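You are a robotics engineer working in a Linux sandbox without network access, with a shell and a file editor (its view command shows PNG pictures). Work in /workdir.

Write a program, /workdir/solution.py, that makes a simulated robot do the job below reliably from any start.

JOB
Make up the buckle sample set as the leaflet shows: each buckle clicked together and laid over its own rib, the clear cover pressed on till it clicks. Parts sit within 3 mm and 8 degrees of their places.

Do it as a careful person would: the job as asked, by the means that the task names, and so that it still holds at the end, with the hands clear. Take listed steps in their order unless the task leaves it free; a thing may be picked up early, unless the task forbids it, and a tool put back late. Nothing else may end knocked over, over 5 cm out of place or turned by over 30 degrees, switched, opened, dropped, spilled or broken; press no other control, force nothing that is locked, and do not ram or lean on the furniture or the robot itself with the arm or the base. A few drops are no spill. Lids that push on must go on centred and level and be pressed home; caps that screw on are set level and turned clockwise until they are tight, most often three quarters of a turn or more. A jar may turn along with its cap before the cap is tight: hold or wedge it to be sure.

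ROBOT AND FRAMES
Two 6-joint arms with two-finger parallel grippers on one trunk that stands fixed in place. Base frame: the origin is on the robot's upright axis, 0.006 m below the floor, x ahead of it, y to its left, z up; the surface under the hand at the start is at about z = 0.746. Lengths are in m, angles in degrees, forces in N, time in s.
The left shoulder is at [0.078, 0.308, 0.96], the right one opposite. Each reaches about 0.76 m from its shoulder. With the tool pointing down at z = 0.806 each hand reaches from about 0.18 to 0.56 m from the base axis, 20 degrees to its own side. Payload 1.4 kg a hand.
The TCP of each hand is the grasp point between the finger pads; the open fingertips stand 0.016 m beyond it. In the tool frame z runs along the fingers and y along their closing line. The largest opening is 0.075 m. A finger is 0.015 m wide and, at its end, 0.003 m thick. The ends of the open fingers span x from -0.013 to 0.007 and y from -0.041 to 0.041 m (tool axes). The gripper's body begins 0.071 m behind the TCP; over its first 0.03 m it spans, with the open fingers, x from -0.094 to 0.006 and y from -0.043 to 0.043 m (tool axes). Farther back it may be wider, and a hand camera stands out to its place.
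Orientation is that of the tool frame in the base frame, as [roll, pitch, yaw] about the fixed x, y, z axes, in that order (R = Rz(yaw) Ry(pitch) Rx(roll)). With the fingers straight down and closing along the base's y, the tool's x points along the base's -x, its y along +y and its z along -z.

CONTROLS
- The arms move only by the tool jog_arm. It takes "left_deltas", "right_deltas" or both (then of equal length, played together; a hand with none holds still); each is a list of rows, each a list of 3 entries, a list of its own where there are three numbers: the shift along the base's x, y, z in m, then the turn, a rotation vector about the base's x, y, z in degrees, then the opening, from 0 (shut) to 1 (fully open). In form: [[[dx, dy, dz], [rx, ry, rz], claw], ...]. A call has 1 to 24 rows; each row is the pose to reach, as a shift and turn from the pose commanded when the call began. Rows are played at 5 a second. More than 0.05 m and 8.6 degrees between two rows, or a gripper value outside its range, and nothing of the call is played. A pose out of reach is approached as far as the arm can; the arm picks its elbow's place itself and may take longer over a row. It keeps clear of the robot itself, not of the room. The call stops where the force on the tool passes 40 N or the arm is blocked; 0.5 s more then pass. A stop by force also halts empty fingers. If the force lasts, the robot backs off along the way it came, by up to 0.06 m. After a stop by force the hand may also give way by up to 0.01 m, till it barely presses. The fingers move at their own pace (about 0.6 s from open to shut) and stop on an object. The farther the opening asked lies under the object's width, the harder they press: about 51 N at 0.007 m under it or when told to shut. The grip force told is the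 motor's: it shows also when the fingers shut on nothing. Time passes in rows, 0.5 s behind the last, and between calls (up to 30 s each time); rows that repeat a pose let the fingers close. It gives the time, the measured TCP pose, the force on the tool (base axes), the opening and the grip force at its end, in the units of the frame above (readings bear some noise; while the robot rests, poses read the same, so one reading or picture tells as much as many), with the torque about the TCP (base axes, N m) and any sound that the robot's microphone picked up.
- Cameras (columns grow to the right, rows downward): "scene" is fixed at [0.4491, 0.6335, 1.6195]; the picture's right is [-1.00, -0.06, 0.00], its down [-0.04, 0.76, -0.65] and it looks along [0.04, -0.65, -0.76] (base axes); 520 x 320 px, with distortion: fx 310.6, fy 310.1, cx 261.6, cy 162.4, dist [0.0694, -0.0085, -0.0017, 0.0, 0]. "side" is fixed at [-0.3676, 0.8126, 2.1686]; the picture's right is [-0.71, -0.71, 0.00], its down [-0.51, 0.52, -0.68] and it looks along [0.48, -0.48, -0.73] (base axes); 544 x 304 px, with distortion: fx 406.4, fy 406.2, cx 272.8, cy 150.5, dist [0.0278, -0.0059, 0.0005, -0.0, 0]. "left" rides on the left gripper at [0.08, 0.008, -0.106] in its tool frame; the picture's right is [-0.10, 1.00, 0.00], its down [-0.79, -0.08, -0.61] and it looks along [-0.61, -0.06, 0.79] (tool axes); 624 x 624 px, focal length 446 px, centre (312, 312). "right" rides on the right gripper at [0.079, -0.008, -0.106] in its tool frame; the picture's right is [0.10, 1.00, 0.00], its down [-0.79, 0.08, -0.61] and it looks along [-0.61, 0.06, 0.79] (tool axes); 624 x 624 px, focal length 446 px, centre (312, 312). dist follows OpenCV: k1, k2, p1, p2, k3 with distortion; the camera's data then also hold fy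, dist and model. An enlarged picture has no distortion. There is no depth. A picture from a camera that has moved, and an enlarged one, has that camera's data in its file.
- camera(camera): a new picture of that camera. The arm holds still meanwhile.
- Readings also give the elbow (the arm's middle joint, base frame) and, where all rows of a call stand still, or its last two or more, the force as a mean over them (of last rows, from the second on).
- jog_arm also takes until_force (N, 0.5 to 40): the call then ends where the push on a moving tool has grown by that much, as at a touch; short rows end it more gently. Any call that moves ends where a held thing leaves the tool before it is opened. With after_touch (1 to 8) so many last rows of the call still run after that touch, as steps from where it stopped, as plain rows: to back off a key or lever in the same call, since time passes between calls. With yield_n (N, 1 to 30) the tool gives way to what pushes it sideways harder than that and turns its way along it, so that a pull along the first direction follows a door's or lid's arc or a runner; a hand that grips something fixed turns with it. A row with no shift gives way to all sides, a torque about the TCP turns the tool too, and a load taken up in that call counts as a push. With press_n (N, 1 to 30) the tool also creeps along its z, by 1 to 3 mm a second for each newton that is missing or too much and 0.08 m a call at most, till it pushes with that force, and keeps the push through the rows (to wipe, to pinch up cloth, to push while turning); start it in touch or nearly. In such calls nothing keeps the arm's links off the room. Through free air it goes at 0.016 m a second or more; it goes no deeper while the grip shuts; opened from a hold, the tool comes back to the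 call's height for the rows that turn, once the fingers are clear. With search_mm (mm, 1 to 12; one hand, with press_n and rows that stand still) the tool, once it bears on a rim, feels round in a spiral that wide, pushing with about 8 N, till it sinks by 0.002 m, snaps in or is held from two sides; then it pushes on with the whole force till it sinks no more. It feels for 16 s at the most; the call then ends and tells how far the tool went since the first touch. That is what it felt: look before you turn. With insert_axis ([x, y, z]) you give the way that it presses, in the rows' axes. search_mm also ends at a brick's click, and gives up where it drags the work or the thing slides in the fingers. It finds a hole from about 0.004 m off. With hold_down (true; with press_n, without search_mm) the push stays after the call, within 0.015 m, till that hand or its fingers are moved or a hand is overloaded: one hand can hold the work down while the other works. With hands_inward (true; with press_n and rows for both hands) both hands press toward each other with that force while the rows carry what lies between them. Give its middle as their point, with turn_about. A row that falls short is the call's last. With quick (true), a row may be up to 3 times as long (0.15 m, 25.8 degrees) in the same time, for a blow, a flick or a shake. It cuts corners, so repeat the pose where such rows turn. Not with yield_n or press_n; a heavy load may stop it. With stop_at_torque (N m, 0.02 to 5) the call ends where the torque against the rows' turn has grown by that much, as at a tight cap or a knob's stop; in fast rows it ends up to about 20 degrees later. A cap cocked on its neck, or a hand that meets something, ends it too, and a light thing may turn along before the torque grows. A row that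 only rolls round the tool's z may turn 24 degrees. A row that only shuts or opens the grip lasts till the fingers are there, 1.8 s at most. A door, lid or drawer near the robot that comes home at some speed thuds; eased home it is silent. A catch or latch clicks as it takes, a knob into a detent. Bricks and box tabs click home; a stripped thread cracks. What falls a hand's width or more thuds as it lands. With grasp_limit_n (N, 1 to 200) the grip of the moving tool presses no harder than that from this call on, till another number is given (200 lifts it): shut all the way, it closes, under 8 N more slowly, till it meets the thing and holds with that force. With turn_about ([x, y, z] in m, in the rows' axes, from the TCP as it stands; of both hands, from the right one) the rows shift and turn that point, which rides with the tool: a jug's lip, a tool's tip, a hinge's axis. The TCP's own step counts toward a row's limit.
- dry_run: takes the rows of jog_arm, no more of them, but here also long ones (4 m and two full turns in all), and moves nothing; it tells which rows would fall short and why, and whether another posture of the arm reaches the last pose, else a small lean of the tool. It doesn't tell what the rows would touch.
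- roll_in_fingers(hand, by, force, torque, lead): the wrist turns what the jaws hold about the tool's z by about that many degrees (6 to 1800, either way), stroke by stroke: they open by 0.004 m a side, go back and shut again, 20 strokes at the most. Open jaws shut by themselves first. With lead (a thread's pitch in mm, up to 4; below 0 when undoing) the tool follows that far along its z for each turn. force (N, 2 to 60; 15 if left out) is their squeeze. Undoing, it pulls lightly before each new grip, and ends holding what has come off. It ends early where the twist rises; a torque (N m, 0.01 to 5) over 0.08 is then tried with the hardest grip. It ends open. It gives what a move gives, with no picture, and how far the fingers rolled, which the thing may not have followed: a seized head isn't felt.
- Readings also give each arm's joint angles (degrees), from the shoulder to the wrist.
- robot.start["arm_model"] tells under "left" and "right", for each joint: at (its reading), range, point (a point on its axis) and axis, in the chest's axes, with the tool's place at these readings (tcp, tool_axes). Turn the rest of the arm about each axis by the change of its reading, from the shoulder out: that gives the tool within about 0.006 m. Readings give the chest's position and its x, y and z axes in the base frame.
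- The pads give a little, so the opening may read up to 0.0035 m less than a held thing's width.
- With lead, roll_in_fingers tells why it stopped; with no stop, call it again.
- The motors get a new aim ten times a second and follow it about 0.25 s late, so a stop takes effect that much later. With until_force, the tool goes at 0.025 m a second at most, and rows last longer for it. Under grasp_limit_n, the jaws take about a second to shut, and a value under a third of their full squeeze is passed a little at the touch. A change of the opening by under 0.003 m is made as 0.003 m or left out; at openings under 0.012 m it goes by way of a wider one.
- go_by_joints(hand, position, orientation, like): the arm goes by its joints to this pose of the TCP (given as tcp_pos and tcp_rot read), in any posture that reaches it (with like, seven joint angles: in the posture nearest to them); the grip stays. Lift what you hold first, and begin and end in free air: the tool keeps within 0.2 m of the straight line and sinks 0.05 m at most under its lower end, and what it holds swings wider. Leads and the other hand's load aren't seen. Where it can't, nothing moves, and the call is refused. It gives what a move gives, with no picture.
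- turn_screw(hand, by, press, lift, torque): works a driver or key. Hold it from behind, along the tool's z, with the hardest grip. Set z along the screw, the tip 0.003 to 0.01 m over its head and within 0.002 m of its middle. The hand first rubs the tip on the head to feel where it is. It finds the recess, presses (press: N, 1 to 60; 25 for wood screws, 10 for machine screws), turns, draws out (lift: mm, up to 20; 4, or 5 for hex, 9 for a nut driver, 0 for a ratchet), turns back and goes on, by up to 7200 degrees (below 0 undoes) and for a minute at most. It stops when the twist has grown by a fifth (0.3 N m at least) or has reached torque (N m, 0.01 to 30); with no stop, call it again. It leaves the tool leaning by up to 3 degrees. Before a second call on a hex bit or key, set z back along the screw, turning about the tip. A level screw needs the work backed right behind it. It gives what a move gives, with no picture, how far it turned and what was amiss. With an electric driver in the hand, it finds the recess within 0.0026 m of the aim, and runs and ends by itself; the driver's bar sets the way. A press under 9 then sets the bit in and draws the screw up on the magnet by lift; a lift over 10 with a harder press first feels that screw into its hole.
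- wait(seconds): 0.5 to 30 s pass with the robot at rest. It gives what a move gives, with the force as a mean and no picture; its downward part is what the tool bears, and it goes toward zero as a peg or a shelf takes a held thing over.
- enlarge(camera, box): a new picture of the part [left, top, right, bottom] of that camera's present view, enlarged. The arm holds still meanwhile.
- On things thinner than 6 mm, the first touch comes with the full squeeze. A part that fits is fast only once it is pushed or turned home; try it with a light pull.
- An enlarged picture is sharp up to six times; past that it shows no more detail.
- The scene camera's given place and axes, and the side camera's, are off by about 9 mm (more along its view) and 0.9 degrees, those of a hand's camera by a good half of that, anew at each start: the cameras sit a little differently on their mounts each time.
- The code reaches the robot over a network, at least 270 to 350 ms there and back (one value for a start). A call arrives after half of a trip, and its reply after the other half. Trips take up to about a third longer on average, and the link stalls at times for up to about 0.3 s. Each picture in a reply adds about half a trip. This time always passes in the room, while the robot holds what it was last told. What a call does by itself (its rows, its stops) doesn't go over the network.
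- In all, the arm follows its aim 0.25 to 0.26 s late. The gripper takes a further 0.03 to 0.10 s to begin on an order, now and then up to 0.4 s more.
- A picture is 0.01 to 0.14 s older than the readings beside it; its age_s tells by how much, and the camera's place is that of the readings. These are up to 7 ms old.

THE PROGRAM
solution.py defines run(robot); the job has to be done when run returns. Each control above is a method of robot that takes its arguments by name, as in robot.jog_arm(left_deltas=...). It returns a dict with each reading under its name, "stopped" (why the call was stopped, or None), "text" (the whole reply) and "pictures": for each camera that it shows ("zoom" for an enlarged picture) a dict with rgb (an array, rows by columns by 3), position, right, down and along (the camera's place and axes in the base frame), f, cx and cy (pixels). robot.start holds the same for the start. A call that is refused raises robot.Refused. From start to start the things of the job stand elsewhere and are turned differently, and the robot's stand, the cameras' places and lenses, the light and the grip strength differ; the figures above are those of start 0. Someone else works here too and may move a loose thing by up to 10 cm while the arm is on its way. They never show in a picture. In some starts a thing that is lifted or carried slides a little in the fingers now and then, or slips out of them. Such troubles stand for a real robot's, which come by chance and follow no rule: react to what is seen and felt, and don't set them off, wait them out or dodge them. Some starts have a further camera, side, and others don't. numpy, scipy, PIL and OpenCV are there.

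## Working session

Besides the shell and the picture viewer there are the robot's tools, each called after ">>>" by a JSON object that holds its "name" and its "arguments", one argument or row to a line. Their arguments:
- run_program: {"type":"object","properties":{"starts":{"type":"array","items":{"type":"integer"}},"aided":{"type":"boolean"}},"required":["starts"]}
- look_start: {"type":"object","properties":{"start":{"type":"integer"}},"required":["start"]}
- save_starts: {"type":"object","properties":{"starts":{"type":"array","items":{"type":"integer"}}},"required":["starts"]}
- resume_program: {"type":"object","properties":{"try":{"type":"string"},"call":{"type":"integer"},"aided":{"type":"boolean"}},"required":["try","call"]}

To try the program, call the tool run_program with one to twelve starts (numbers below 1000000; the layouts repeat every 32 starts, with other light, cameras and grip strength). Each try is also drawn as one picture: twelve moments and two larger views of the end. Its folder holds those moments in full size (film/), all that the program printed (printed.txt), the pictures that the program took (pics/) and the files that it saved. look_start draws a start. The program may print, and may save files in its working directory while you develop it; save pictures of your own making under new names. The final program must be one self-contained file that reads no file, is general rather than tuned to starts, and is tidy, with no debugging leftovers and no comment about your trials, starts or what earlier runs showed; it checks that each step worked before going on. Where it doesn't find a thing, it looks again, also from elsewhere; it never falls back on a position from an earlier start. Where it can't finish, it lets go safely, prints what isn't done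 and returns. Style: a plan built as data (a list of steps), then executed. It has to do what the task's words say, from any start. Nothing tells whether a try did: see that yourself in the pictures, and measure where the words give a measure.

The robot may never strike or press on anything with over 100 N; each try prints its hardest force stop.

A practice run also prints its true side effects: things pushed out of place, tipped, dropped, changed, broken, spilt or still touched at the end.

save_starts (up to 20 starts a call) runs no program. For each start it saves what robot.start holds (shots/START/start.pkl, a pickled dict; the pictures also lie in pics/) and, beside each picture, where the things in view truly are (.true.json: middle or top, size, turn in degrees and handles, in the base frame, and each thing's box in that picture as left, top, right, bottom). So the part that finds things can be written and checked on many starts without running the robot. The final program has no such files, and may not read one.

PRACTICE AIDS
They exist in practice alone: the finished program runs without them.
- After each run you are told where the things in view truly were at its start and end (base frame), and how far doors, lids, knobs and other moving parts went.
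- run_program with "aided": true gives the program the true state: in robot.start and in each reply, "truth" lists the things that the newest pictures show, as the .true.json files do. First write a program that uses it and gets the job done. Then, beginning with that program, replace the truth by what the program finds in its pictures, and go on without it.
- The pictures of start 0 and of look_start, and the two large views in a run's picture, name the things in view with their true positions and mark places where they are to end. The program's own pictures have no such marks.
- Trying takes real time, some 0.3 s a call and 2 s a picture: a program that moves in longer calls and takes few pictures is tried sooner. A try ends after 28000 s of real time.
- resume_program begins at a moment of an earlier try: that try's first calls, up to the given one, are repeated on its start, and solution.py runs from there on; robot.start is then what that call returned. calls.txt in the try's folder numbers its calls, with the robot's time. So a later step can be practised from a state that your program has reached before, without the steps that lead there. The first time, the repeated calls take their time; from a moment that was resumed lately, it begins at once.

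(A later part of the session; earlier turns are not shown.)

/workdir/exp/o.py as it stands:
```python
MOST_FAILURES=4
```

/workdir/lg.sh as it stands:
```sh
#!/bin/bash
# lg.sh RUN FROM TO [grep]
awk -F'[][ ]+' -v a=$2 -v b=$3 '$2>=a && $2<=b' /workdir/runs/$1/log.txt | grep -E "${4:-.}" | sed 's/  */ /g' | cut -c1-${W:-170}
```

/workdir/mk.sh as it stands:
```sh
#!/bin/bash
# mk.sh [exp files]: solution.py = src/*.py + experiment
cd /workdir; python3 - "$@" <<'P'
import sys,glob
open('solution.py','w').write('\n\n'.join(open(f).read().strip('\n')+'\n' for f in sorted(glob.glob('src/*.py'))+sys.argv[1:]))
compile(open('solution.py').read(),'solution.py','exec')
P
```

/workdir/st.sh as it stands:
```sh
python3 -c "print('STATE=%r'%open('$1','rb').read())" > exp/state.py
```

```bash
cd /workdir && ./lg.sh 043_start64 326 421 'STEP|!!' | cut -c1-80; ./mk.sh exp/o.py exp/trace.py; cp -r src old/src_0750
```

```text
[326 0] STEP line up the black tongue cpu 1
[359 867] STEP push the black tongue in cpu 7
[367 897] STEP click the black buckle shut cpu 16
[374 914] STEP check the buckles cpu 16
[376 920] STEP press the cover on cpu 17
[385 944] !! press the cover on: stopped in row 14 (right hand): the held thing 
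[385 944] STEP let go safely cpu 18
[388 950] STEP find the parts cpu 18
[393 959] STEP check the buckles cpu 19
[395 966] STEP press the cover on cpu 20
[418 1030] STEP take the hands away cpu 27
[421 1040] !! The set is made up.
```

>>> {"name": "run_program", "arguments": {
  "starts": [58,68,69,70,71,72,73,74,75,76]
}}

```text
start 58: the program ran to its end; ended at 1592 s after 656 calls; force stops 0; side effects: none; picture: runs/044_start58/film.png
truly, at the start (base frame, m): grey sample base middle [0.524, 0.119, 0.75], turned 42.0 degrees; red buckle housing middle [0.387, 0.324, 0.744], turned -5.0 degrees; green buckle housing middle [0.516, 0.343, 0.744], turned -57.0 degrees; black buckle housing middle [0.256, 0.429, 0.745], turned -66.0 degrees; red buckle tongue middle [0.559, -0.016, 0.744], turned -73.0 degrees; green buckle tongue middle [0.731, 0.102, 0.744], turned -25.0 degrees; black buckle tongue middle [0.784, -0.114, 0.745], turned -35.0 degrees; clear sample cover middle [0.641, 0.263, 0.761], turned -44.0 degrees
truly, at the end (base frame, m): grey sample base middle [0.375, -0.011, 0.75], turned -145.0 degrees; red buckle housing middle [0.44, 0.014, 0.756], turned -143.0 degrees; green buckle housing middle [0.391, -0.022, 0.756], turned -144.0 degrees; black buckle housing middle [0.339, -0.044, 0.757], turned -146.0 degrees; red buckle tongue middle [0.427, 0.032, 0.756], turned -143.0 degrees; green buckle tongue middle [0.379, -0.005, 0.756], turned -144.0 degrees; black buckle tongue middle [0.321, 0.093, 0.745], turned -143.0 degrees; clear sample cover middle [0.641, 0.263, 0.761], turned -44.0 degrees; parts bin for barrels middle [0.112, -0.69, 0.659], turned -131.0 degrees
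[163] lay the black housing over its rib: stopped in row 13 (left hand): the held thing left the tool; the commanded pose is now the measured one
[478] line up the black tongue: the black tongue does not go into its seat
[538] line up the black tongue: the black tongue does not go into its seat
[648] line up the black tongue: the black tongue does not go into its seat
[656] Not done: line up the black tongue; push the black tongue in; click the black buckle shut; check the buckles; press the cover on

start 68: the program ran to its end; ended at 892 s after 343 calls; force stops 0; side effects: none; picture: runs/044_start68/film.png
truly, at the start (base frame, m): grey sample base middle [0.392, -0.038, 0.762], turned -61.0 degrees; red buckle housing middle [0.452, 0.118, 0.755], turned -84.0 degrees; green buckle housing middle [0.472, 0.201, 0.756], turned -126.0 degrees; black buckle housing middle [0.604, 0.3, 0.757], turned -58.0 degrees; red buckle tongue middle [0.504, -0.35, 0.755], turned -120.0 degrees; green buckle tongue middle [0.588, -0.155, 0.756], turned -75.0 degrees; black buckle tongue middle [0.562, -0.428, 0.757], turned -82.0 degrees; clear sample cover middle [0.625, 0.11, 0.773], turned 84.0 degrees
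truly, at the end (base frame, m): grey sample base middle [0.383, -0.007, 0.762], turned -140.0 degrees; red buckle housing middle [0.446, 0.025, 0.767], turned -138.0 degrees; green buckle housing middle [0.401, -0.016, 0.768], turned -139.0 degrees; black buckle housing middle [0.349, -0.062, 0.769], turned -139.0 degrees; red buckle tongue middle [0.431, 0.041, 0.767], turned -138.0 degrees; green buckle tongue middle [0.387, 0.0, 0.768], turned -139.0 degrees; black buckle tongue middle [0.335, -0.046, 0.769], turned -139.0 degrees; clear sample cover middle [0.383, -0.007, 0.777], turned -140.0 degrees
[25] calibrate the arms: the views of the base do not agree
[48] calibrate the arms: the views of the base do not agree
[343] The set is made up.

start 69: the program ran to its end; ended at 708 s after 289 calls; force stops 0; side effects: none; picture: runs/044_start69/film.png
truly, at the start (base frame, m): grey sample base middle [0.388, -0.073, 0.746], turned -112.0 degrees; red buckle housing middle [0.483, 0.143, 0.74], turned -57.0 degrees; green buckle housing middle [0.611, 0.084, 0.74], turned -111.0 degrees; black buckle housing middle [0.64, 0.188, 0.741], turned -87.0 degrees; red buckle tongue middle [0.456, -0.349, 0.74], turned -93.0 degrees; green buckle tongue middle [0.491, -0.258, 0.74], turned -101.0 degrees; black buckle tongue middle [0.419, -0.422, 0.741], turned -88.0 degrees; clear sample cover middle [0.588, -0.088, 0.757], turned -81.0 degrees
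truly, at the end (base frame, m): grey sample base middle [0.378, -0.015, 0.746], turned -134.0 degrees; red buckle housing middle [0.438, 0.024, 0.752], turned -134.0 degrees; green buckle housing middle [0.397, -0.021, 0.752], turned -134.0 degrees; black buckle housing middle [0.35, -0.073, 0.753], turned -134.0 degrees; red buckle tongue middle [0.423, 0.038, 0.752], turned -134.0 degrees; green buckle tongue middle [0.382, -0.006, 0.752], turned -134.0 degrees; black buckle tongue middle [0.335, -0.058, 0.753], turned -134.0 degrees; clear sample cover middle [0.378, -0.015, 0.761], turned -134.0 degrees
[289] The set is made up.

start 70: the program ran to its end; ended at 830 s after 332 calls; force stops 0; side effects: none; picture: runs/044_start70/film.png
truly, at the start (base frame, m): grey sample base middle [0.554, -0.072, 0.758], turned -173.0 degrees; red buckle housing middle [0.43, 0.06, 0.752], turned -90.0 degrees; green buckle housing middle [0.514, 0.188, 0.752], turned -100.0 degrees; black buckle housing middle [0.7, 0.302, 0.753], turned -97.0 degrees; red buckle tongue middle [0.496, -0.276, 0.752], turned -99.0 degrees; green buckle tongue middle [0.464, -0.199, 0.752], turned -85.0 degrees; black buckle tongue middle [0.716, -0.414, 0.753], turned -38.0 degrees; clear sample cover middle [0.686, 0.126, 0.769], turned -88.0 degrees
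truly, at the end (base frame, m): grey sample base middle [0.373, -0.023, 0.758], turned -137.0 degrees; red buckle housing middle [0.434, 0.013, 0.764], turned -137.0 degrees; green buckle housing middle [0.392, -0.03, 0.764], turned -138.0 degrees; black buckle housing middle [0.342, -0.08, 0.765], turned -136.0 degrees; red buckle tongue middle [0.42, 0.028, 0.764], turned -137.0 degrees; green buckle tongue middle [0.378, -0.014, 0.764], turned -138.0 degrees; black buckle tongue middle [0.326, -0.064, 0.765], turned -137.0 degrees; clear sample cover middle [0.686, 0.126, 0.769], turned -88.0 degrees
[306] lay the black housing over its rib: the fingers missed the black housing
[313] lay the black housing over its rib: the fingers missed the black housing
[321] lay the black housing over its rib: the fingers missed the black housing
[328] lay the black housing over its rib: the fingers missed the black housing
[332] Not done: lay the black housing over its rib; line up the black tongue; push the black tongue in; click the black buckle shut; check the buckles; pres

start 71: the program ran to its end; ended at 740 s after 299 calls; force stops 0; side effects: none; picture: runs/044_start71/film.png
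truly, at the start (base frame, m): grey sample base middle [0.345, -0.142, 0.748], turned 79.0 degrees; red buckle housing middle [0.54, 0.1, 0.742], turned -67.0 degrees; green buckle housing middle [0.568, 0.039, 0.742], turned -93.0 degrees; black buckle housing middle [0.407, 0.224, 0.743], turned -106.0 degrees; red buckle tongue middle [0.467, -0.322, 0.742], turned -130.0 degrees; green buckle tongue middle [0.61, -0.242, 0.742], turned -118.0 degrees; black buckle tongue middle [0.561, -0.341, 0.743], turned -62.0 degrees; clear sample cover middle [0.546, -0.105, 0.759], turned -168.0 degrees
truly, at the end (base frame, m): grey sample base middle [0.376, -0.015, 0.748], turned -133.0 degrees; red buckle housing middle [0.435, 0.024, 0.754], turned -133.0 degrees; green buckle housing middle [0.395, -0.02, 0.754], turned -133.0 degrees; black buckle housing middle [0.35, -0.073, 0.755], turned -133.0 degrees; red buckle tongue middle [0.419, 0.039, 0.754], turned -133.0 degrees; green buckle tongue middle [0.38, -0.006, 0.754], turned -133.0 degrees; black buckle tongue middle [0.334, -0.058, 0.755], turned -133.0 degrees; clear sample cover middle [0.376, -0.015, 0.764], turned -133.0 degrees
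[299] The set is made up.

start 72: the program ran to its end; ended at 771 s after 308 calls; force stops 0; side effects: none; picture: runs/044_start72/film.png
truly, at the start (base frame, m): grey sample base middle [0.44, -0.09, 0.759], turned -16.0 degrees; red buckle housing middle [0.504, 0.087, 0.752], turned -106.0 degrees; green buckle housing middle [0.524, 0.157, 0.753], turned -130.0 degrees; black buckle housing middle [0.659, 0.091, 0.754], turned -89.0 degrees; red buckle tongue middle [0.354, -0.359, 0.752], turned -135.0 degrees; green buckle tongue middle [0.403, -0.25, 0.753], turned -103.0 degrees; black buckle tongue middle [0.594, -0.397, 0.754], turned -44.0 degrees; clear sample cover middle [0.626, -0.229, 0.77], turned 86.0 degrees
truly, at the end (base frame, m): grey sample base middle [0.372, -0.013, 0.759], turned -136.0 degrees; red buckle housing middle [0.433, 0.024, 0.764], turned -136.0 degrees; green buckle housing middle [0.391, -0.02, 0.765], turned -136.0 degrees; black buckle housing middle [0.344, -0.07, 0.766], turned -136.0 degrees; red buckle tongue middle [0.418, 0.039, 0.764], turned -136.0 degrees; green buckle tongue middle [0.376, -0.005, 0.765], turned -136.0 degrees; black buckle tongue middle [0.329, -0.054, 0.766], turned -136.0 degrees; clear sample cover middle [0.372, -0.013, 0.774], turned 44.0 degrees
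[308] The set is made up.

start 73: the program ran to its end; ended at 802 s after 338 calls; force stops 0; side effects: none; picture: runs/044_start73/film.png
truly, at the start (base frame, m): grey sample base middle [0.446, 0.019, 0.745], turned 95.0 degrees; red buckle housing middle [0.592, 0.156, 0.739], turned -79.0 degrees; green buckle housing middle [0.363, 0.197, 0.739], turned -101.0 degrees; black buckle housing middle [0.622, 0.367, 0.74], turned -111.0 degrees; red buckle tongue middle [0.421, -0.24, 0.739], turned -58.0 degrees; green buckle tongue middle [0.415, -0.142, 0.739], turned -88.0 degrees; black buckle tongue middle [0.629, -0.386, 0.74], turned -70.0 degrees; clear sample cover middle [0.63, -0.062, 0.756], turned -90.0 degrees
truly, at the end (base frame, m): grey sample base middle [0.371, -0.002, 0.745], turned -130.0 degrees; red buckle housing middle [0.427, 0.041, 0.751], turned -129.0 degrees; green buckle housing middle [0.391, -0.007, 0.751], turned -130.0 degrees; black buckle housing middle [0.349, -0.062, 0.752], turned -129.0 degrees; red buckle tongue middle [0.411, 0.054, 0.751], turned -129.0 degrees; green buckle tongue middle [0.374, 0.007, 0.751], turned -130.0 degrees; black buckle tongue middle [0.332, -0.048, 0.752], turned -129.0 degrees; clear sample cover middle [0.371, -0.002, 0.76], turned -130.0 degrees
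[338] The set is made up.

start 74: the program ran to its end; ended at 721 s after 284 calls; force stops 0; side effects: none; picture: runs/044_start74/film.png
truly, at the start (base frame, m): grey sample base middle [0.422, 0.003, 0.753], turned -180.0 degrees; red buckle housing middle [0.504, 0.175, 0.746], turned -63.0 degrees; green buckle housing middle [0.427, 0.162, 0.747], turned -113.0 degrees; black buckle housing middle [0.426, 0.323, 0.748], turned -72.0 degrees; red buckle tongue middle [0.497, -0.259, 0.746], turned -113.0 degrees; green buckle tongue middle [0.538, -0.159, 0.747], turned -78.0 degrees; black buckle tongue middle [0.696, -0.339, 0.748], turned -86.0 degrees; clear sample cover middle [0.648, -0.147, 0.764], turned -94.0 degrees
truly, at the end (base frame, m): grey sample base middle [0.384, 0.002, 0.753], turned -134.0 degrees; red buckle housing middle [0.443, 0.041, 0.758], turned -134.0 degrees; green buckle housing middle [0.402, -0.004, 0.759], turned -134.0 degrees; black buckle housing middle [0.356, -0.055, 0.76], turned -134.0 degrees; red buckle tongue middle [0.428, 0.056, 0.758], turned -134.0 degrees; green buckle tongue middle [0.387, 0.011, 0.759], turned -134.0 degrees; black buckle tongue middle [0.341, -0.041, 0.76], turned -134.0 degrees; clear sample cover middle [0.384, 0.002, 0.768], turned -134.0 degrees
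[284] The set is made up.

start 75: the program ran to its end; ended at 727 s after 297 calls; force stops 0; side effects: none; picture: runs/044_start75/film.png
truly, at the start (base frame, m): grey sample base middle [0.491, -0.078, 0.749], turned -11.0 degrees; red buckle housing middle [0.529, 0.106, 0.742], turned -59.0 degrees; green buckle housing middle [0.452, 0.201, 0.743], turned -96.0 degrees; black buckle housing middle [0.588, 0.261, 0.744], turned -77.0 degrees; red buckle tongue middle [0.435, -0.271, 0.742], turned -75.0 degrees; green buckle tongue middle [0.686, -0.24, 0.743], turned -120.0 degrees; black buckle tongue middle [0.661, -0.41, 0.744], turned -110.0 degrees; clear sample cover middle [0.68, -0.039, 0.76], turned -84.0 degrees
truly, at the end (base frame, m): grey sample base middle [0.378, -0.007, 0.749], turned -133.0 degrees; red buckle housing middle [0.437, 0.033, 0.754], turned -133.0 degrees; green buckle housing middle [0.398, -0.013, 0.755], turned -133.0 degrees; black buckle housing middle [0.352, -0.065, 0.756], turned -133.0 degrees; red buckle tongue middle [0.422, 0.047, 0.754], turned -133.0 degrees; green buckle tongue middle [0.382, 0.002, 0.755], turned -133.0 degrees; black buckle tongue middle [0.337, -0.05, 0.756], turned -133.0 degrees; clear sample cover middle [0.378, -0.007, 0.764], turned -133.0 degrees
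[297] The set is made up.

start 76: the program ran to its end; ended at 801 s after 314 calls; force stops 0; side effects: none; picture: runs/044_start76/film.png
truly, at the start (base frame, m): grey sample base middle [0.474, -0.076, 0.756], turned 150.0 degrees; red buckle housing middle [0.409, 0.083, 0.75], turned -79.0 degrees; green buckle housing middle [0.499, 0.235, 0.75], turned -138.0 degrees; black buckle housing middle [0.634, 0.263, 0.751], turned -98.0 degrees; red buckle tongue middle [0.459, -0.33, 0.75], turned -110.0 degrees; green buckle tongue middle [0.525, -0.239, 0.75], turned -105.0 degrees; black buckle tongue middle [0.487, -0.447, 0.751], turned -109.0 degrees; clear sample cover middle [0.681, 0.04, 0.767], turned -95.0 degrees
truly, at the end (base frame, m): grey sample base middle [0.379, -0.005, 0.756], turned -136.0 degrees; red buckle housing middle [0.44, 0.031, 0.762], turned -136.0 degrees; green buckle housing middle [0.398, -0.012, 0.762], turned -137.0 degrees; black buckle housing middle [0.35, -0.062, 0.763], turned -136.0 degrees; red buckle tongue middle [0.426, 0.046, 0.762], turned -136.0 degrees; green buckle tongue middle [0.383, 0.003, 0.762], turned -137.0 degrees; black buckle tongue middle [0.335, -0.047, 0.763], turned -136.0 degrees; clear sample cover middle [0.379, -0.005, 0.772], turned -136.0 degrees
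[82] lay the red housing over its rib: the base is not where it was
[314] The set is made up.
```

```bash
cd /workdir && ls && wc -l src/* && cat mk.sh lg.sh rs.sh && ls -d */044_* 044_* 2>/dev/null
```

```text
basefits.pkl
bench7.pkl
c2.py
c3.py
c4.py
c6.py
c7.py
crop.py
dev.py
ed.py
exp
kin.py
lay_map.py
lg.sh
lib1.py
lint.py
log.txt
miss.py
mk.sh
mont.py
mv.py
old
pics
plan.py
rc.py
rl.py
rs.sh
runs
rv.py
shots
solution.py
src
st.sh
start0
t1.py
t10.py
t11.py
t12.py
t13.py
t14.py
t15.py
t16.py
t17.py
t18.py
t19.py
t2.py
t20.py
t21.py
t22.py
t23.py
t24.py
t25.py
t26.py
t27.py
t28.py
t29.py
t3.py
t30.py
t31.py
t4.py
t5.py
t6.py
t7.py
t8.py
t9.py
tp.py
  161 src/a_geom.py
  260 src/b_fit.py
  209 src/c_shapes.py
   87 src/cc_find.py
  242 src/d_arm.py
  122 src/e_bench.py
  256 src/f_eyes.py
  171 src/g_hands.py
  291 src/h_job.py
 1799 total
#!/bin/bash
# mk.sh [exp files]: solution.py = src/*.py + experiment
cd /workdir; python3 - "$@" <<'P'
import sys,glob
open('solution.py','w').write('\n\n'.join(open(f).read().strip('\n')+'\n' for f in sorted(glob.glob('src/*.py'))+sys.argv[1:]))
compile(open('solution.py').read(),'solution.py','exec')
P
#!/bin/bash
# lg.sh RUN FROM TO [grep]
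awk -F'[][ ]+' -v a=$2 -v b=$3 '$2>=a && $2<=b' /workdir/runs/$1/log.txt | grep -E "${4:-.}" | sed 's/  */ /g' | cut -c1-${W:-170}
# rs.sh RUN CALL : dev build for resuming
cd /workdir; ./st.sh runs/$1/state_$2.pkl; ./mk.sh exp/state.py ${3:-exp/o.py} exp/trace.py
runs/044_start58
runs/044_start68
runs/044_start69
runs/044_start70
runs/044_start71
runs/044_start72
runs/044_start73
runs/044_start74
runs/044_start75
runs/044_start76
```

```bash
cd /workdir && cat src/h_job.py
```

```text
# ---------------------------------------------------------------- the job

class Job:
    """The steps that make up the set, and the checks that tell whether they are done."""

    def __init__(self, robot):
        self.bench = Bench(robot)
        self.eyes = Eyes(robot, self.bench)
        self.hands = Hands(self.bench, self.eyes)
        self.upset, self.inspected = False, False
        self.jammed, self.clicked = set(), set()

    def across(self, X, y, z, arms=None):
        """The arm and the pose that best close the fingers along a buckle at X, round its y."""
        choices = [(arm, hold(0, y, z, yaw, 7)) for arm in arms or self.bench.arms for yaw in (0, 180)]
        return max(choices, key=lambda c: min(leeway(c[0].hand, X @ c[1]), 20) - 10 * c[0].parked)

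    def suits(self, X, spare):
        """Whether the arms can do all their work on a base at X, with that much to spare."""
        bench = self.bench
        return bench.on_table(bench.base, X) and all(
            bench.admits(bench.arms[0], X @ b.seat @ hold(0, b.slot_y, 3, 90, 0), OPEN, [], spare)
            and self.suits_tongue(X, b, spare) for b in BUCKLES)

    def suits_tongue(self, X, b, spare):
        """Whether the right hand comes down on a tongue's seat from the side, clear of the housing."""
        T = X @ b.seat @ hold(0, -b.prongs - 16, 3, 90, 0)
        ahead = np.degrees(np.arcsin(heading("right", T[:3, 3])[:3, 0] @ X[:3, 1]))
        return ahead < 16 - spare and self.bench.admits(self.bench.arms[1], T, OPEN, [], max(spare, 10))

    def base_is_ready(self):
        bench, base = self.bench, self.bench.base
        if any(map(bench.is_seated, bench.housings.values())):
            return all(self.suits_tongue(base.pose, b, 0) or self.gap(b) < np.inf for b in BUCKLES)
        return self.suits(base.pose, 8) and not bench.in_the_way(base, base.pose, 15)

    def draw_base(self):
        """Clears a place where both arms can work on the base, and sets it down there."""
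        bench, base = self.bench, self.bench.base
        steps = itertools.product(range(-40, 121, 10), range(-200, 201, 10), range(-30, 31, 5))
        poses = (shift(365 + x, y, bench.z) @ rz(yaw - 130) for x, y, yaw in sorted(steps, key=norm))
        goal = min(itertools.islice((X for X in poses if self.suits(X, 14)), 60),
                   key=lambda X: len(bench.in_the_way(base, X, 25)), default=None)
        if goal is None:
            raise Trouble("there is no room to work in")
        bench.site.put(goal)
        for thing in bench.in_the_way(base, goal, 25):
            self.hands.move_aside(thing)
        bench.site.found = False
        handles = sorted(filter(bench.is_seated, bench.housings.values()), key=lambda t: abs(t.seat[0, 3]))
        if bench.in_the_way(base, goal, 20):
            raise Trouble("the place for the base is not free")
        if handles:
            self.hands.tow(handles[0], goal)
        else:
            arm = self.hands.fetch(base, goal)
            self.hands.set_down(base, goal)
            self.eyes.locate(arm, base)

    def watch(self, arm):
        view = arm.look()
        self.eyes.check_base(view)
        self.eyes.check_load(view, arm)

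    def lay(self, thing, lip, gate, hover, within):
        """Lowers a thing into its seat, and tells which arm holds it there.

        Coming down from `hover`, it has to be in line at the height `gate`, or it stays on the `lip`.
        """
        bench, host = self.bench, thing.host
        arm = self.hands.fetch(thing, bench.seat(thing))
        seat = max((thing.seat @ rz(yaw) for yaw in range(0, 360, thing.period)),
                   key=lambda X: leeway(arm.hand, host.pose @ X @ inv(thing.place)))

        def at(height):
            return host.pose @ seat @ shift(z=height)

        bench.go(arm, arm.over(at(gate) @ inv(thing.place), hover - gate + 3))
        error = np.eye(4)
        for _ in range(4):
            for _ in range(5):
                self.watch(arm)
                if arm.inch(error @ at(gate), thing.place, within, hover - gate) == 0:
                    break
            for depth in (1, 3, 5):
                arm.dip(at(-depth), thing.place)
                self.watch(arm)
                height = apply(inv(at(0)) @ thing.pose, thing.underside)[:, 2].min()
                if not 1.2 < height < lip - 3:
                    break
            error = self.depth_error(arm, at(0 if height < lip - 3 else lip))
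            if height < lip - 3 and (np.abs(offset(error @ at(0), thing.pose)[:2]) < 2.2).all():
                return arm
            arm.dip(at(hover + 2), thing.place)
        raise Trouble(f"the {thing.name} does not go into its seat")

    def depth_error(self, arm, rest):
        """How far off the camera sees the thing in a hand, given that it rests at this height."""
        thing = self.bench.load(arm)
        point = apply(thing.pose, [0, thing.grips[0].y, 0])
        sight = point - (arm.pose @ arm.mount)[:3, 3]
        return shift(*sight / sight[2] * np.clip(apply(inv(rest), point)[2], -1.2, 1.2))

    def leave(self, arm, thing):
        self.hands.let_go(thing)
        self.eyes.locate(arm, thing)

    def lay_housing(self, b):
        housing, lip = self.bench.housings[b], b.rib_height
        self.leave(self.lay(housing, lip, lip, lip + 7, (0.5, 0.5, 1, 1.2, 1.2, 0.8)), housing)

    def tips(self, b):
        """Shift and turn of a tongue's tips from the mouth of its housing."""
        return offset(self.bench.housings[b].pose, self.bench.tongues[b].pose @ shift(y=b.prongs))

    def swing(self, arm, b, depth):
        """By the first joint alone, brings the tips of a held tongue that deep into the housing."""
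        angle = (depth - self.tips(b)[1]) / jacobian(arm.hand, arm.joints, self.bench.tongues[b].place)[1, 0]
        arm.follow(np.linspace(arm.joints, arm.joints + angle * SWIVEL, 8)[1:])
        self.watch(arm)

    def lay_tongue(self, b):
        """Sets a tongue before its housing and swings its tips in; a jammed one is drawn out first."""
        tongue, (x, y, z, *angles) = self.bench.tongues[b], self.tips(b)
        if abs(x) < 12 and 0 < y < b.prongs and z < 7 and norm(angles) < 30:
            self.swing(self.hands.fetch(tongue, tongue.pose), b, -9)
            self.hands.put_aside(tongue)
        self.jammed.discard(b)
        arm = self.lay(tongue, b.height - 2.5, 0, b.height + 4, (0.8, 1.2, 1, 1, 0.8, 1.2))
        for depth in (12, 12, -7):
            self.swing(arm, b, depth)
            if self.tips(b)[1] > 4:
                return self.leave(arm, tongue)
        raise Trouble(f"the {tongue.name} does not enter its housing")

    def gap(self, b):
        """How far a tongue still has to slide into its housing; endless if it is not lined up."""
        tongue = self.bench.tongues[b]
        if b in self.clicked:
            return 0
        if b in self.jammed or tongue.carrier is not self.bench.base or not tongue.found:
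            return np.inf
        x, y, z, *angles = self.tips(b)
        slack = 2.5 if y > 4 else 1                 # once inside, the housing guides it
        lined_up = -6 < y < b.prongs + 5 and max(abs(x) / 2.5, abs(z) / 3, norm(angles) / 9) < slack
        return b.prongs - y if lined_up and abs(angles[2]) < 8 else np.inf

    def push_tongue(self, b):
        """Slides a tongue into its housing with the back of a finger, by opening the hand."""
        bench, tongue = self.bench, self.bench.tongues[b]
        arm, G = self.across(level(tongue.pose), -b.FRAME - 9, b.height / 2 + 0.5)
        arm.opening = OPEN
        bench.go(arm, arm.over(level(tongue.pose) @ shift(y=45) @ G, 35))
        self.eyes.locate(arm, tongue.host, tongue)
        if self.gap(b) == np.inf:
            raise Trouble(f"the {tongue.name} is not lined up")
        gap = self.gap(b)
        stroke = min(gap + 2, OPEN / 2)
        arm.opening, T = 0, level(tongue.pose) @ G
        for _ in range(5):
            arm.slide(arm.over(T, 22))
            arm.land(T, 20)
            if arm.pose[2, 3] > T[2, 3] - 2:        # any lower, the finger would push the deck
                break
        arm.grip(2 * stroke, rows=12)
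        tongue.put(tongue.pose @ shift(y=stroke - 4), bench.base)
        self.hover_to_click(b)
        if self.gap(b) > max(gap - 4, 9):
            self.jammed.add(b)

    def hover_to_click(self, b):
        bench, housing, tongue = self.bench, self.bench.housings[b], self.bench.tongues[b]
        arm, G = self.across(level(housing.pose), (b.length - 10) / 2, b.height - 6)
        arm.opening = OPEN
        bench.go(arm, arm.over(level(housing.pose) @ shift(y=-8) @ G, 30))
        self.eyes.locate(arm, housing, tongue)
        return arm

    def click(self, b):
        """Squeezes a buckle shut, one finger in the tongue's window and one behind the housing."""
        arm, housing = self.hover_to_click(b), self.bench.housings[b]
        if self.gap(b) > 9:
            raise Trouble(f"the {b.colour} tongue is not far enough in")
        near, far = -self.gap(b) - 11.5, b.length + 5
        T = level(housing.pose) @ self.across(level(housing.pose), (near + far) / 2, b.height - 5, [arm])[1]
        arm.opening = min(far - near, OPEN)
        arm.slide(arm.over(T, 14))
        arm.land(T, 12, touch=True)
        arm.clicked = False
        arm.grip(0)
        arm.grip(arm.width + 10)
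        arm.slide(arm.over(arm.pose, 25), 8)
        if not arm.clicked:
            raise Trouble(f"the {b.colour} buckle did not click")
        self.clicked.add(b)
        self.bench.tongues[b].put(housing.pose @ shift(y=-0.5), housing)

    def inspect(self):
        """Sees how the buckles lie on their ribs, from where the cover will be set on."""
        bench, cover = self.bench, self.bench.cover
        if cover.carrier:
            self.hands.move_aside(cover)
            return
        arm = bench.arms[1]
        arm.opening = OPEN
        bench.go(arm, arm.over(level(bench.base.pose) @ hold(0, 20, KNOB, 90, 0), 40))
        self.eyes.locate(arm, *bench.housings.values())
        self.inspected = all(map(bench.is_seated, bench.housings.values()))

    def press_cover(self):
        """Lowers the cover round the deck and presses it down, harder each time, till it clicks."""
        cover = self.bench.cover
        lip = DECK - cover.seat[2, 3]
        arm = self.lay(cover, lip, lip, 29, (0.9, 0.6, 1, 1.2, 0.8, 0.4))
        arm.clicked = False
        for force in (14, 21, 26, 30, 30):
            if not arm.clicked:
                arm.press(force)
        arm.press(1)
        if not arm.clicked:
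            raise Trouble("the cover did not click")
        self.clicked.add(cover)
        self.hands.let_go(cover)

    def recover(self):
        """After a mishap, lays down whatever a hand still holds and lifts the hands clear."""
        bench = self.bench
        for arm in bench.arms:
            thing = bench.load(arm)
            if thing:
                arm.grip(0)
            if thing and arm.width > 2.5:
                self.hands.put_aside(thing)
            elif not arm.parked:
                if thing:
                    thing.put(thing.at((*thing.spot[:2], bench.z), yaw_of(thing.pose)))
                    thing.found = False
                arm.grip(arm.width + 12)
                arm.slide(shift(z=30) @ arm.pose)
        self.upset = self.inspected = False


Step = namedtuple("Step", "title action is_done")
MOST_STEPS, MOST_FAILURES = 150, 6


def make_plan(job):
    bench, eyes = job.bench, job.eyes
    plan = [
        Step("let go safely", job.recover, lambda: not job.upset),
        Step("find the base", partial(eyes.survey, [bench.base]), lambda: bench.base.found),
        Step("calibrate the arms", eyes.calibrate, lambda: eyes.calibrated),
        Step("map the table", eyes.map_table, lambda: len(bench.edges) > 0),
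        Step("find the parts", partial(eyes.survey, bench.things), lambda: all(t.found for t in bench.things)),
        Step("draw the base near", job.draw_base, job.base_is_ready)]
    for b in BUCKLES:
        plan.append(Step(f"lay the {b.colour} housing over its rib", partial(job.lay_housing, b),
                         partial(bench.is_seated, bench.housings[b])))
    for b in BUCKLES:
        plan += [
            Step(f"line up the {b.colour} tongue", partial(job.lay_tongue, b), lambda b=b: job.gap(b) < np.inf),
            Step(f"push the {b.colour} tongue in", partial(job.push_tongue, b), lambda b=b: job.gap(b) < 9),
            Step(f"click the {b.colour} buckle shut", partial(job.click, b), lambda b=b: b in job.clicked)]
    return plan + [
        Step("check the buckles", job.inspect, lambda: job.inspected or bench.cover in job.clicked),
        Step("press the cover on", job.press_cover, lambda: bench.cover in job.clicked),
        Step("take the hands away", bench.withdraw, lambda: all(arm.parked for arm in bench.arms))]


def execute(plan, job, errors):
    """Carries out the first step that is not done, over and over, till none is left or one keeps failing."""
    failures = Counter()
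    for _ in range(MOST_STEPS):
        step = next((step for step in plan if not step.is_done()), None)
        if step is None or failures[step.title] >= MOST_FAILURES:
            return
        try:
            step.action()
        except errors as trouble:
            print(f"{step.title}: {trouble}")
            job.upset = True
        failures[step.title] += not step.is_done()


def run(robot):
    job, errors = Job(robot), (Trouble, robot.Refused)
    plan = make_plan(job)
    execute(plan, job, errors)
    execute([plan[0], plan[-1]], job, errors)
    undone = [step.title for step in plan if not step.is_done()]
    print("Not done: " + "; ".join(undone) if undone else "The set is made up.")
```

```bash
cd /workdir && cat src/e_bench.py src/f_eyes.py
```

```text
# ---------------------------------------------------------------- the bench

PLATFORM = 175.0                                    # the hand keeps ahead of the robot's platform

# `approach` and `held` are the tool's pose on the thing before and after the fingers square it up.
Grasp = namedtuple("Grasp", "arm grip tilt opening approach held")


class Bench:
    """The table, the things on it, and the room that they leave to the arms."""

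    def __init__(self, robot):
        self.arms = [Arm(robot, hand) for hand in SIDE]
        self.base = make_base()
        self.cover = make_cover(self.base)
        self.housings = {b: make_housing(b, self.base) for b in BUCKLES}
        self.tongues = {b: make_tongue(b, self.housings[b]) for b in BUCKLES}
        self.parts = [*self.housings.values(), *self.tongues.values()]
        self.things = [self.base, *self.parts, self.cover]
        self.site = make_base()                     # the place that is kept free for the base
        self.z = 744.0                              # the table's height, until it is measured
        self.edges = np.zeros((0, 3))               # the table's outline

    def others(self, *things):
        """The things seen so far, except these and what rides on them."""
        return [t for t in self.things if t.place is not None and not any(map(t.rides, things))]

    def nearest_arm(self, spot):
        return min(self.arms, key=lambda arm: norm(spot - shoulder(arm.hand)))

    def load(self, arm):
        return next((t for t in self.things if t.carrier is arm), None)

    def seat(self, thing):
        """The pose in which a thing belongs on its host, the way round that is nearest."""
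        X = thing.host.pose @ thing.seat
        turned = yaw_of(inv(X) @ thing.pose)
        return X @ rz(turned - wrap(turned, thing.period))

    def is_seated(self, thing):
        if thing.carrier is not self.base or not thing.found:
            return False
        return (np.abs(offset(self.seat(thing), thing.pose)) < (3.5, 3.5, 4, 6, 6, 8)).all()

    def headroom(self, points, things, margin):
        """How far these points lie over the table and over the things within `margin` of them."""
        tops = np.full(len(points), self.z)
        for thing in things:
            near = thing.distance(points) < margin
            tops[near] = np.maximum(tops[near], thing.spot[2] + thing.high[2])
        return (points[:, 2] - tops).min()

    def on_table(self, thing, X):
        points = apply(X, 0.8 * thing.underside + 0.2 * thing.middle)
        return (points[:, :2] @ self.edges[:, :2].T + self.edges[:, 2] < -20).all()

    def in_the_way(self, thing, X, gap):
        """The things that would lie nearer than that to a thing at this pose."""
        points = apply(X, thing.underside)
        return [other for other in self.others(thing) if other.distance(points).min() < gap]

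    def is_free(self, thing, X):
        return (self.on_table(thing, X) and not self.in_the_way(thing, X, 25)
                and not (self.site.found and self.site.distance(apply(X, thing.underside)).min() < 35))

    def admits(self, arm, T, opening, things, spare=4):
        """Whether the arm reaches this pose with its hand clear of these things."""
        if leeway(arm.hand, T) < spare:
            return False
        aim = forward(arm.hand, arm.aim_for(inverse(arm.hand, T)))
        points, aimed = (apply(X, hand_points(opening)) for X in (T, aim))
        points[:, 2] = np.maximum(points[:, 2], self.z + 1)
        return (min(points[:, 0].min() + 10, aimed[:, 0].min()) > PLATFORM + spare
                and self.headroom(points, things, 4) > 0)

    def grasps(self, thing, X, things, steepest):
        """The ways to take a thing that lies at X among these things, the more upright first.

        The hand comes down on an arc, so the fingers need room to drift as they pass the thing's sides.
        """
        found = []
        for skew, arm, grip in itertools.product((0, 12, -12), self.arms, thing.grips):
            if skew and len(found) > 2:
                break
            for tilt in range(0, steepest + 1, 2):
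                G = hold(*grip[:3], grip.yaw + skew, tilt)
                spare = leeway(arm.hand, X @ G)
                drift = offset(X @ G, arm.over(X @ G, 11))[1] if spare > 4 else np.inf
                for gap in (gap for gap in (24, 12) if gap > abs(drift) + 5):
                    opening = min(grip.width + gap + abs(skew) / 2, OPEN)
                    approach = G @ shift(y=-drift / 2)
                    if self.admits(arm, X @ approach, opening, things):
                        cost = tilt + (abs(skew) + abs(drift)) / 2 + abs(grip.x) / 10 + 4 * arm.parked
                        cost -= 0.6 * min(spare, 20) + gap / 2 + 8 * grip.fine
                        found.append((cost, Grasp(arm, grip, tilt, opening, approach, hold(*grip[:4], tilt))))
                        break
        return [grasp for _, grasp in sorted(found, key=lambda entry: entry[0])]

    def go(self, arm, goal):
        """Takes a hand to a pose over whatever lies on the way, with the other arm out of it."""
        for other in self.arms:
            if other is not arm:
                self.park(other)
        self.cross(arm, goal)

    def cross(self, arm, goal):
        load = self.load(arm)
        points = hand_points(max(arm.opening, arm.width))
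        if load:
            points = np.vstack([points, apply(load.place, load.underside)])
        things = self.others(load)
        arm.travel(goal, 18 + max(T[2, 3] - self.headroom(apply(T, points), things, 25)
                                  for T in [arm.pose] + arm.route(goal)))

    def park(self, arm):
        if not arm.parked:
            self.cross(arm, shift(*shoulder(arm.hand)) @ rz(35 * SIDE[arm.hand]) @ shift(245, 0, -60) @ DOWN)
            arm.parked = True

    def withdraw(self):
        for arm in self.arms:
            self.park(arm)
# ---------------------------------------------------------------- looking

GOOD = 0.6                                          # the least score of a fit that is believed
VIEWPOINTS = [(-90, 10, 0), (-30, -5, 20), (30, 30, -20), (90, 10, 0),  # roll, tilt, lean
              (60, 0, 10), (0, 20, -10), (-60, 20, -15)]


def best(fits):
    return max(fits, key=lambda fit: fit.merit * fit.score)


def refit(view, shape, X, spread, screens, starts=((0, 0),)):
    """The best fit of a shape that lies near to the pose X."""
    return best(Fit(view, shape, X @ shift(*start), spread, (5, 3, 2, 1, 1), screens, X) for start in starts)


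def viewpoint(arm, spot, distance, roll=0, tilt=0, lean=0):
    """A pose from which the hand's camera shows the spot, tilted further where reach needs it."""
    back = shift(*-arm.mount[:3, 3] - distance * unit(np.array([-0.4, 0, 0.92])))
    for tilted in range(tilt, 60, 5):
        T = heading(arm.hand, spot) @ ry(-tilted) @ rx(lean) @ rz(roll) @ DOWN @ back
        if leeway(arm.hand, T) > 5:
            break
    return T


class Eyes:
    """Keeps the bench's picture of where things are up to date."""

    def __init__(self, robot, bench):
        self.robot, self.bench, self.calibrated = robot, bench, False
        self.stand_off = 240                        # grows, so that no calibration repeats another
        self.cameras = {name: camera_pose(picture) for name, picture in robot.start["pictures"].items()
                        if name not in SIDE}

    def screens(self, thing):
        """What may hide this thing's edges or show behind them: parts in hand or on the base, and the ribs."""
        base = self.bench.base
        screens = [(t.shape.solids, t.pose) for t in self.bench.parts
                   if t is not thing and t.found and t.carrier]
        return screens + [(base.shape.solids[2:], base.pose)] * (thing is not base)

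    def room_view(self, name, point=None, radius=None):
        return take_view(self.robot, name, self.cameras[name], point, radius)

    def lookouts(self, lost):
        """One way after another to look at the table: the room's cameras, then the hands'."""
        bench = self.bench
        bench.withdraw()
        for name in sorted(self.cameras):
            yield partial(self.room_view, name)
        places = [(bench.nearest_arm(t.spot), t.spot, 260, roll) for t in lost for roll in (-50, 50)]
        for reach, way, arm in itertools.product((480, 620, 340), (0, -35, 25), bench.arms):
            places.append((arm, shoulder(arm.hand) + reach * rz(way * SIDE[arm.hand])[:3, 0], 340, 0))
        for arm, spot, distance, roll in places:
            T = viewpoint(arm, np.r_[spot[:2], bench.z], distance, roll)
            if bench.admits(arm, T, OPEN, []):
                arm.opening = OPEN
                bench.go(arm, T)
                yield arm.look

    def survey(self, things):
        """Looks round till all these things are found."""
        for look in self.lookouts([t for t in things if not t.found and t.place is not None]):
            self.spot(look, look(), things)
            if all(thing.found for thing in things):
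                return
        raise Trouble("not to be seen: " + ", ".join(t.name for t in things if not t.found))

    def spot(self, look, view, things):
        """Tries the shapes of missing things wherever a view shows their colour."""
        bench = self.bench
        charts = {height: Chart(view, bench.z + height) for height in (9, KNOB - 5)}
        for colour in dict.fromkeys(t.colour for t in things):
            for spot in charts[KNOB - 5 if colour == "blue" else 9].spots(colour, 6):
                missing = [t for t in things if t.colour == colour and not t.found]
                if not missing:
                    break
                spot = self.footing_of(view, spot)
                zoom = look(spot, missing[0].radius + 50)
                fits = {t: self.search(zoom, t, spot) for t in bench.things if t.colour == colour}
                if missing[0] in bench.parts and any(GOOD <= fits[t].score < 0.85 for t in missing):
                    fits.update({t: self.search(zoom, t, spot) for t in bench.parts if t not in fits})
                spots = {t: apply(fit.pose, t.middle) for t, fit in fits.items()}
                for thing in missing:
                    rivals = [fits[t].score for t in fits if norm(spots[t] - spots[thing]) < 20]
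                    if fits[thing].score >= max(GOOD, *rivals):
                        self.settle(thing, fits[thing].pose)

    def footing_of(self, view, spot):
        """What a thing stands on that seems to be at this spot over the table: the table or the deck."""
        base, sight = self.bench.base, spot - view.eye
        foot = np.r_[spot[:2], self.bench.z]
        on_deck = foot + sight / sight[2] * DECK
        return on_deck if base.found and base.distance(on_deck) < -5 else foot

    def search(self, view, thing, spot, yaws=None):
        """The best fit near a spot; where a thing was lost, it may also lie propped on others."""
        base = self.bench.base
        near = partial(search, view, thing, spot, screens=self.screens(thing), yaws=yaws)
        height = 4 if self.calibrated or view.eye[2] > self.bench.z + 500 else 20
        fit = near(48 if thing is base else 22, (30, 30, height, 3, 3, 10))
        lost = thing is not base and thing.place is not None and not thing.found
        if lost and fit.score < 0.85 and norm(spot - thing.spot) < 150:
            fit = best([fit] + [near(30, (30, 30, 10, 12, 12, 10), guise=guise) for guise in thing.fallen])
        return fit

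    def rested(self, view, thing, X):
        """The pose refined for a thing that lies flat on the deck, if it does."""
        base = self.bench.base
        deck = base.pose @ shift(z=DECK)
        local = inv(deck) @ X
        if slope_of(local) > 6 or abs(local[2, 3]) > 4 or base.distance(X[:3, 3]) > 0:
            return X
        return Fit(view, thing.shape, X, (10, 10, 0.1, 0.1, 0.1, 10), (1.5, 1, 1), self.screens(thing),
                   deck @ level(shift(z=-local[2, 3]) @ local)).pose

    def settle(self, thing, X):
        """Notes where a thing lies, and whether on the base."""
        base = self.bench.base
        on_base = thing is not base and base.distance(apply(X, thing.underside)).min() < -4
        thing.put(X, base if on_base else None)

    def fit_base(self, view):
        """The base in a view of a hand that is not calibrated yet."""
        base = self.bench.base
        fits = [self.search(view, base, base.spot, yaw_of(base.pose) + np.arange(-12, 13, 3))]
        if fits[0].score < 0.65:
            spots = Chart(view, self.bench.z + 9).spots("white", 2)
            fits += [self.search(view, base, spot - (0, 0, 9)) for spot in spots]
        return best(fits + [Fit(view, base.shape, best(fits).pose @ rz(yaw) @ shift(x, y),
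                                (30, 30, 20, 5, 5, 10), (12, 8, 5, 3, 2, 1, 1))
                            for yaw, x, y in itertools.product((0, 180), (-18, 0, 18), (-7, 0, 7))])

    def calibrate(self):
        """Finds the joints' true angles, and the base, from four views of it with each hand."""
        bench, base, sightings, counts = self.bench, self.bench.base, [], Counter()
        base.found, self.stand_off = False, self.stand_off + 10
        for arm, angles in itertools.product(bench.arms, VIEWPOINTS):
            T = viewpoint(arm, base.spot, self.stand_off, *angles)
            if counts[arm] == 4 or not bench.admits(arm, T, OPEN, []):
                continue
            bench.go(arm, T)
            view = arm.look()
            arm.fit_mount(view)
            fit = self.fit_base(view)
            if fit.score > 0.8 and fit.count > 200:
                sightings.append((arm, arm.reading, inv(view.camera) @ fit.pose))
                counts[arm] += 1
                biases, base.place, misfit = solve_biases(sightings, fit.pose)
                if misfit > 6:
                    raise Trouble("the views of the base do not agree")
                bench.z = base.spot[2]
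                for each in bench.arms:
                    each.bias = biases[each.hand]
        if min(counts[arm] for arm in bench.arms) < 3:
            raise Trouble("too few views show the base")
        base.found = self.calibrated = True

    def map_table(self):
        """Corrects the aim of the room's cameras by the base, and finds the table's outline."""
        bench, base, points = self.bench, self.bench.base, []
        bench.withdraw()
        for name, camera in self.cameras.items():
            fit = search(self.room_view(name, base.spot, 190), base, base.spot, 72, (30, 30, 4, 1, 1, 5),
                         [], yaw_of(base.pose) + np.arange(-3, 4))
            if fit.score > 0.5:
                axis = np.cross(*(unit(X[:3, 3] - camera[:3, 3]) for X in (fit.pose, base.pose)))
                camera[:3, :3] = Rotation.from_rotvec(axis).as_matrix() @ camera[:3, :3]
            for view in (View(self.robot.start["pictures"][name], camera), self.room_view(name)):
                points.append(Chart(view, bench.z).table(base.spot))
        points.append(apply(base.pose, 1.5 * base.underside)[:, :2])
        bench.edges = ConvexHull(np.vstack(points)).equations

    def landmarks(self):
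        """The base's edges or, under the cover, whose walls mimic them, the parts that lie on it."""
        bench, base = self.bench, self.bench.base
        laid = {t: inv(base.pose) @ t.pose for t in bench.parts if t.found and t.rides(base)}

        def but(thing):
            return [(t.shape.solids, X) for t, X in laid.items() if t is not thing]

        if bench.cover.carrier and len(laid) > 3:
            ribs = base.shape.solids[2:], np.eye(4)
            return Group([(t.shape, X, [ribs, *but(t)]) for t, X in laid.items()])
        ribs = [(rib_shape(b), np.eye(4), but(t)) for b, t in bench.housings.items() if bench.is_seated(t)]
        return Group([(base.shape, np.eye(4), but(base)), *ribs], base.shape.hue)

    def check_base(self, view):
        bench, base, cover = self.bench, self.bench.base, self.bench.cover
        shape, screens = self.landmarks(), [(t.shape.solids, t.pose) for t in map(bench.load, bench.arms) if t]
        X, spread = level(base.pose), (15, 15, 12, 0.8, 0.8, 4)
        X[2, 3] = np.clip(X[2, 3], bench.z - 3, bench.z + 3)
        fit = refit(view, shape, X, spread, screens, itertools.product((0, -6, 6), repeat=2))
        if fit.score < (0.5 if cover.carrier else 0.7):
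            fit = best([fit, search(view, base, X[:3, 3], 24, spread, self.screens(base),
                                    yaw_of(X) + np.arange(-12, 13, 3))])
        base.found = fit.score > 0.5 and abs(fit.pose[2, 3] - bench.z) < 8
        if not base.found:
            raise Trouble("the base is not where it was")
        base.put(fit.pose)

    def check_load(self, view, arm):
        """Sees how the thing in a hand sits between the fingers, where it may have slid."""
        thing = self.bench.load(arm)
        fit_from = partial(Fit, view, thing.shape, screens=self.screens(thing))
        fit = fit_from(thing.pose, (2, 2, 2, 1, 1, 1), (1.5, 1, 1))
        if fit.score < 0.9:
            pads = inv(thing.place) @ shift(z=TIP - 5)
            slid = [thing.pose @ pads @ shift(x, 0, z) @ ry(pitch) @ inv(pads)
                    for x, z, pitch in itertools.product((-4, 0, 4), (-2, 3), (-12, 0, 12))]
            other = best(fit_from(X, (6, 8, 8, 8, 8, 4), (3, 2, 1, 1)) for X in slid)
            fit = other if other.score > fit.score + 0.1 else fit
        if fit.score < 0.5:
            raise Trouble(f"the {thing.name} is not held as it was")
        thing.put(fit.pose, arm)

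    def locate(self, arm, *things):
        """Finds things that should be lying under the hand."""
        base, view = self.bench.base, arm.look()
        if things[0].rides(base):
            self.check_base(view)
        for thing in (thing for thing in things if thing is not base):
            thing.found = False
            fit = refit(view, thing.shape, footing(thing.pose), (15, 15, 8, 1.5, 1.5, 10), self.screens(thing))
            for yaws in (yaw_of(thing.pose) + np.arange(-16, 17, 4), None):
                if fit.score < 0.8:
                    fit = best([fit, self.search(view, thing, thing.spot, yaws)])
            if fit.score > (0.4 if norm(offset(thing.pose, fit.pose)) < 6 else GOOD):
                self.settle(thing, self.rested(view, thing, fit.pose))
            else:
                self.spot(arm.look, view, [thing])
            if not thing.found:
                raise Trouble(f"the {thing.name} is not where it was")


def solve_biases(sightings, guess):
    """The joint biases and the base's pose that fit all sightings, and the worst one's misfit."""
    def unpack(p):
        return {"left": p[:6], "right": p[6:12]}, shift(*p[12:15]) @ rz(p[15])

    def seen(sighting, bias):
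        arm, q, in_camera = sighting
        return forward(arm.hand, q + bias) @ arm.mount @ in_camera

    def misses(p):
        biases, X = unpack(p)
        return np.array([w @ offset(X, seen(s, biases[s[0].hand])) for w, s in zip(weights, sightings)])

    weights = []
    for sighting in sightings:
        play = np.array([offset(seen(sighting, 0), seen(sighting, d)) for d in 0.2 * np.eye(6)])
        weights.append(inv(np.linalg.cholesky(play.T @ play + np.diag([.3, .3, .5, .3, .3, .15]) ** 2)))
    p = least_squares(lambda p: np.r_[misses(p).ravel(), p[:12] / 2],
                      np.r_[np.zeros(12), guess[:3, 3], yaw_of(guess)], loss="soft_l1").x
    return *unpack(p), np.abs(misses(p)).max()
```

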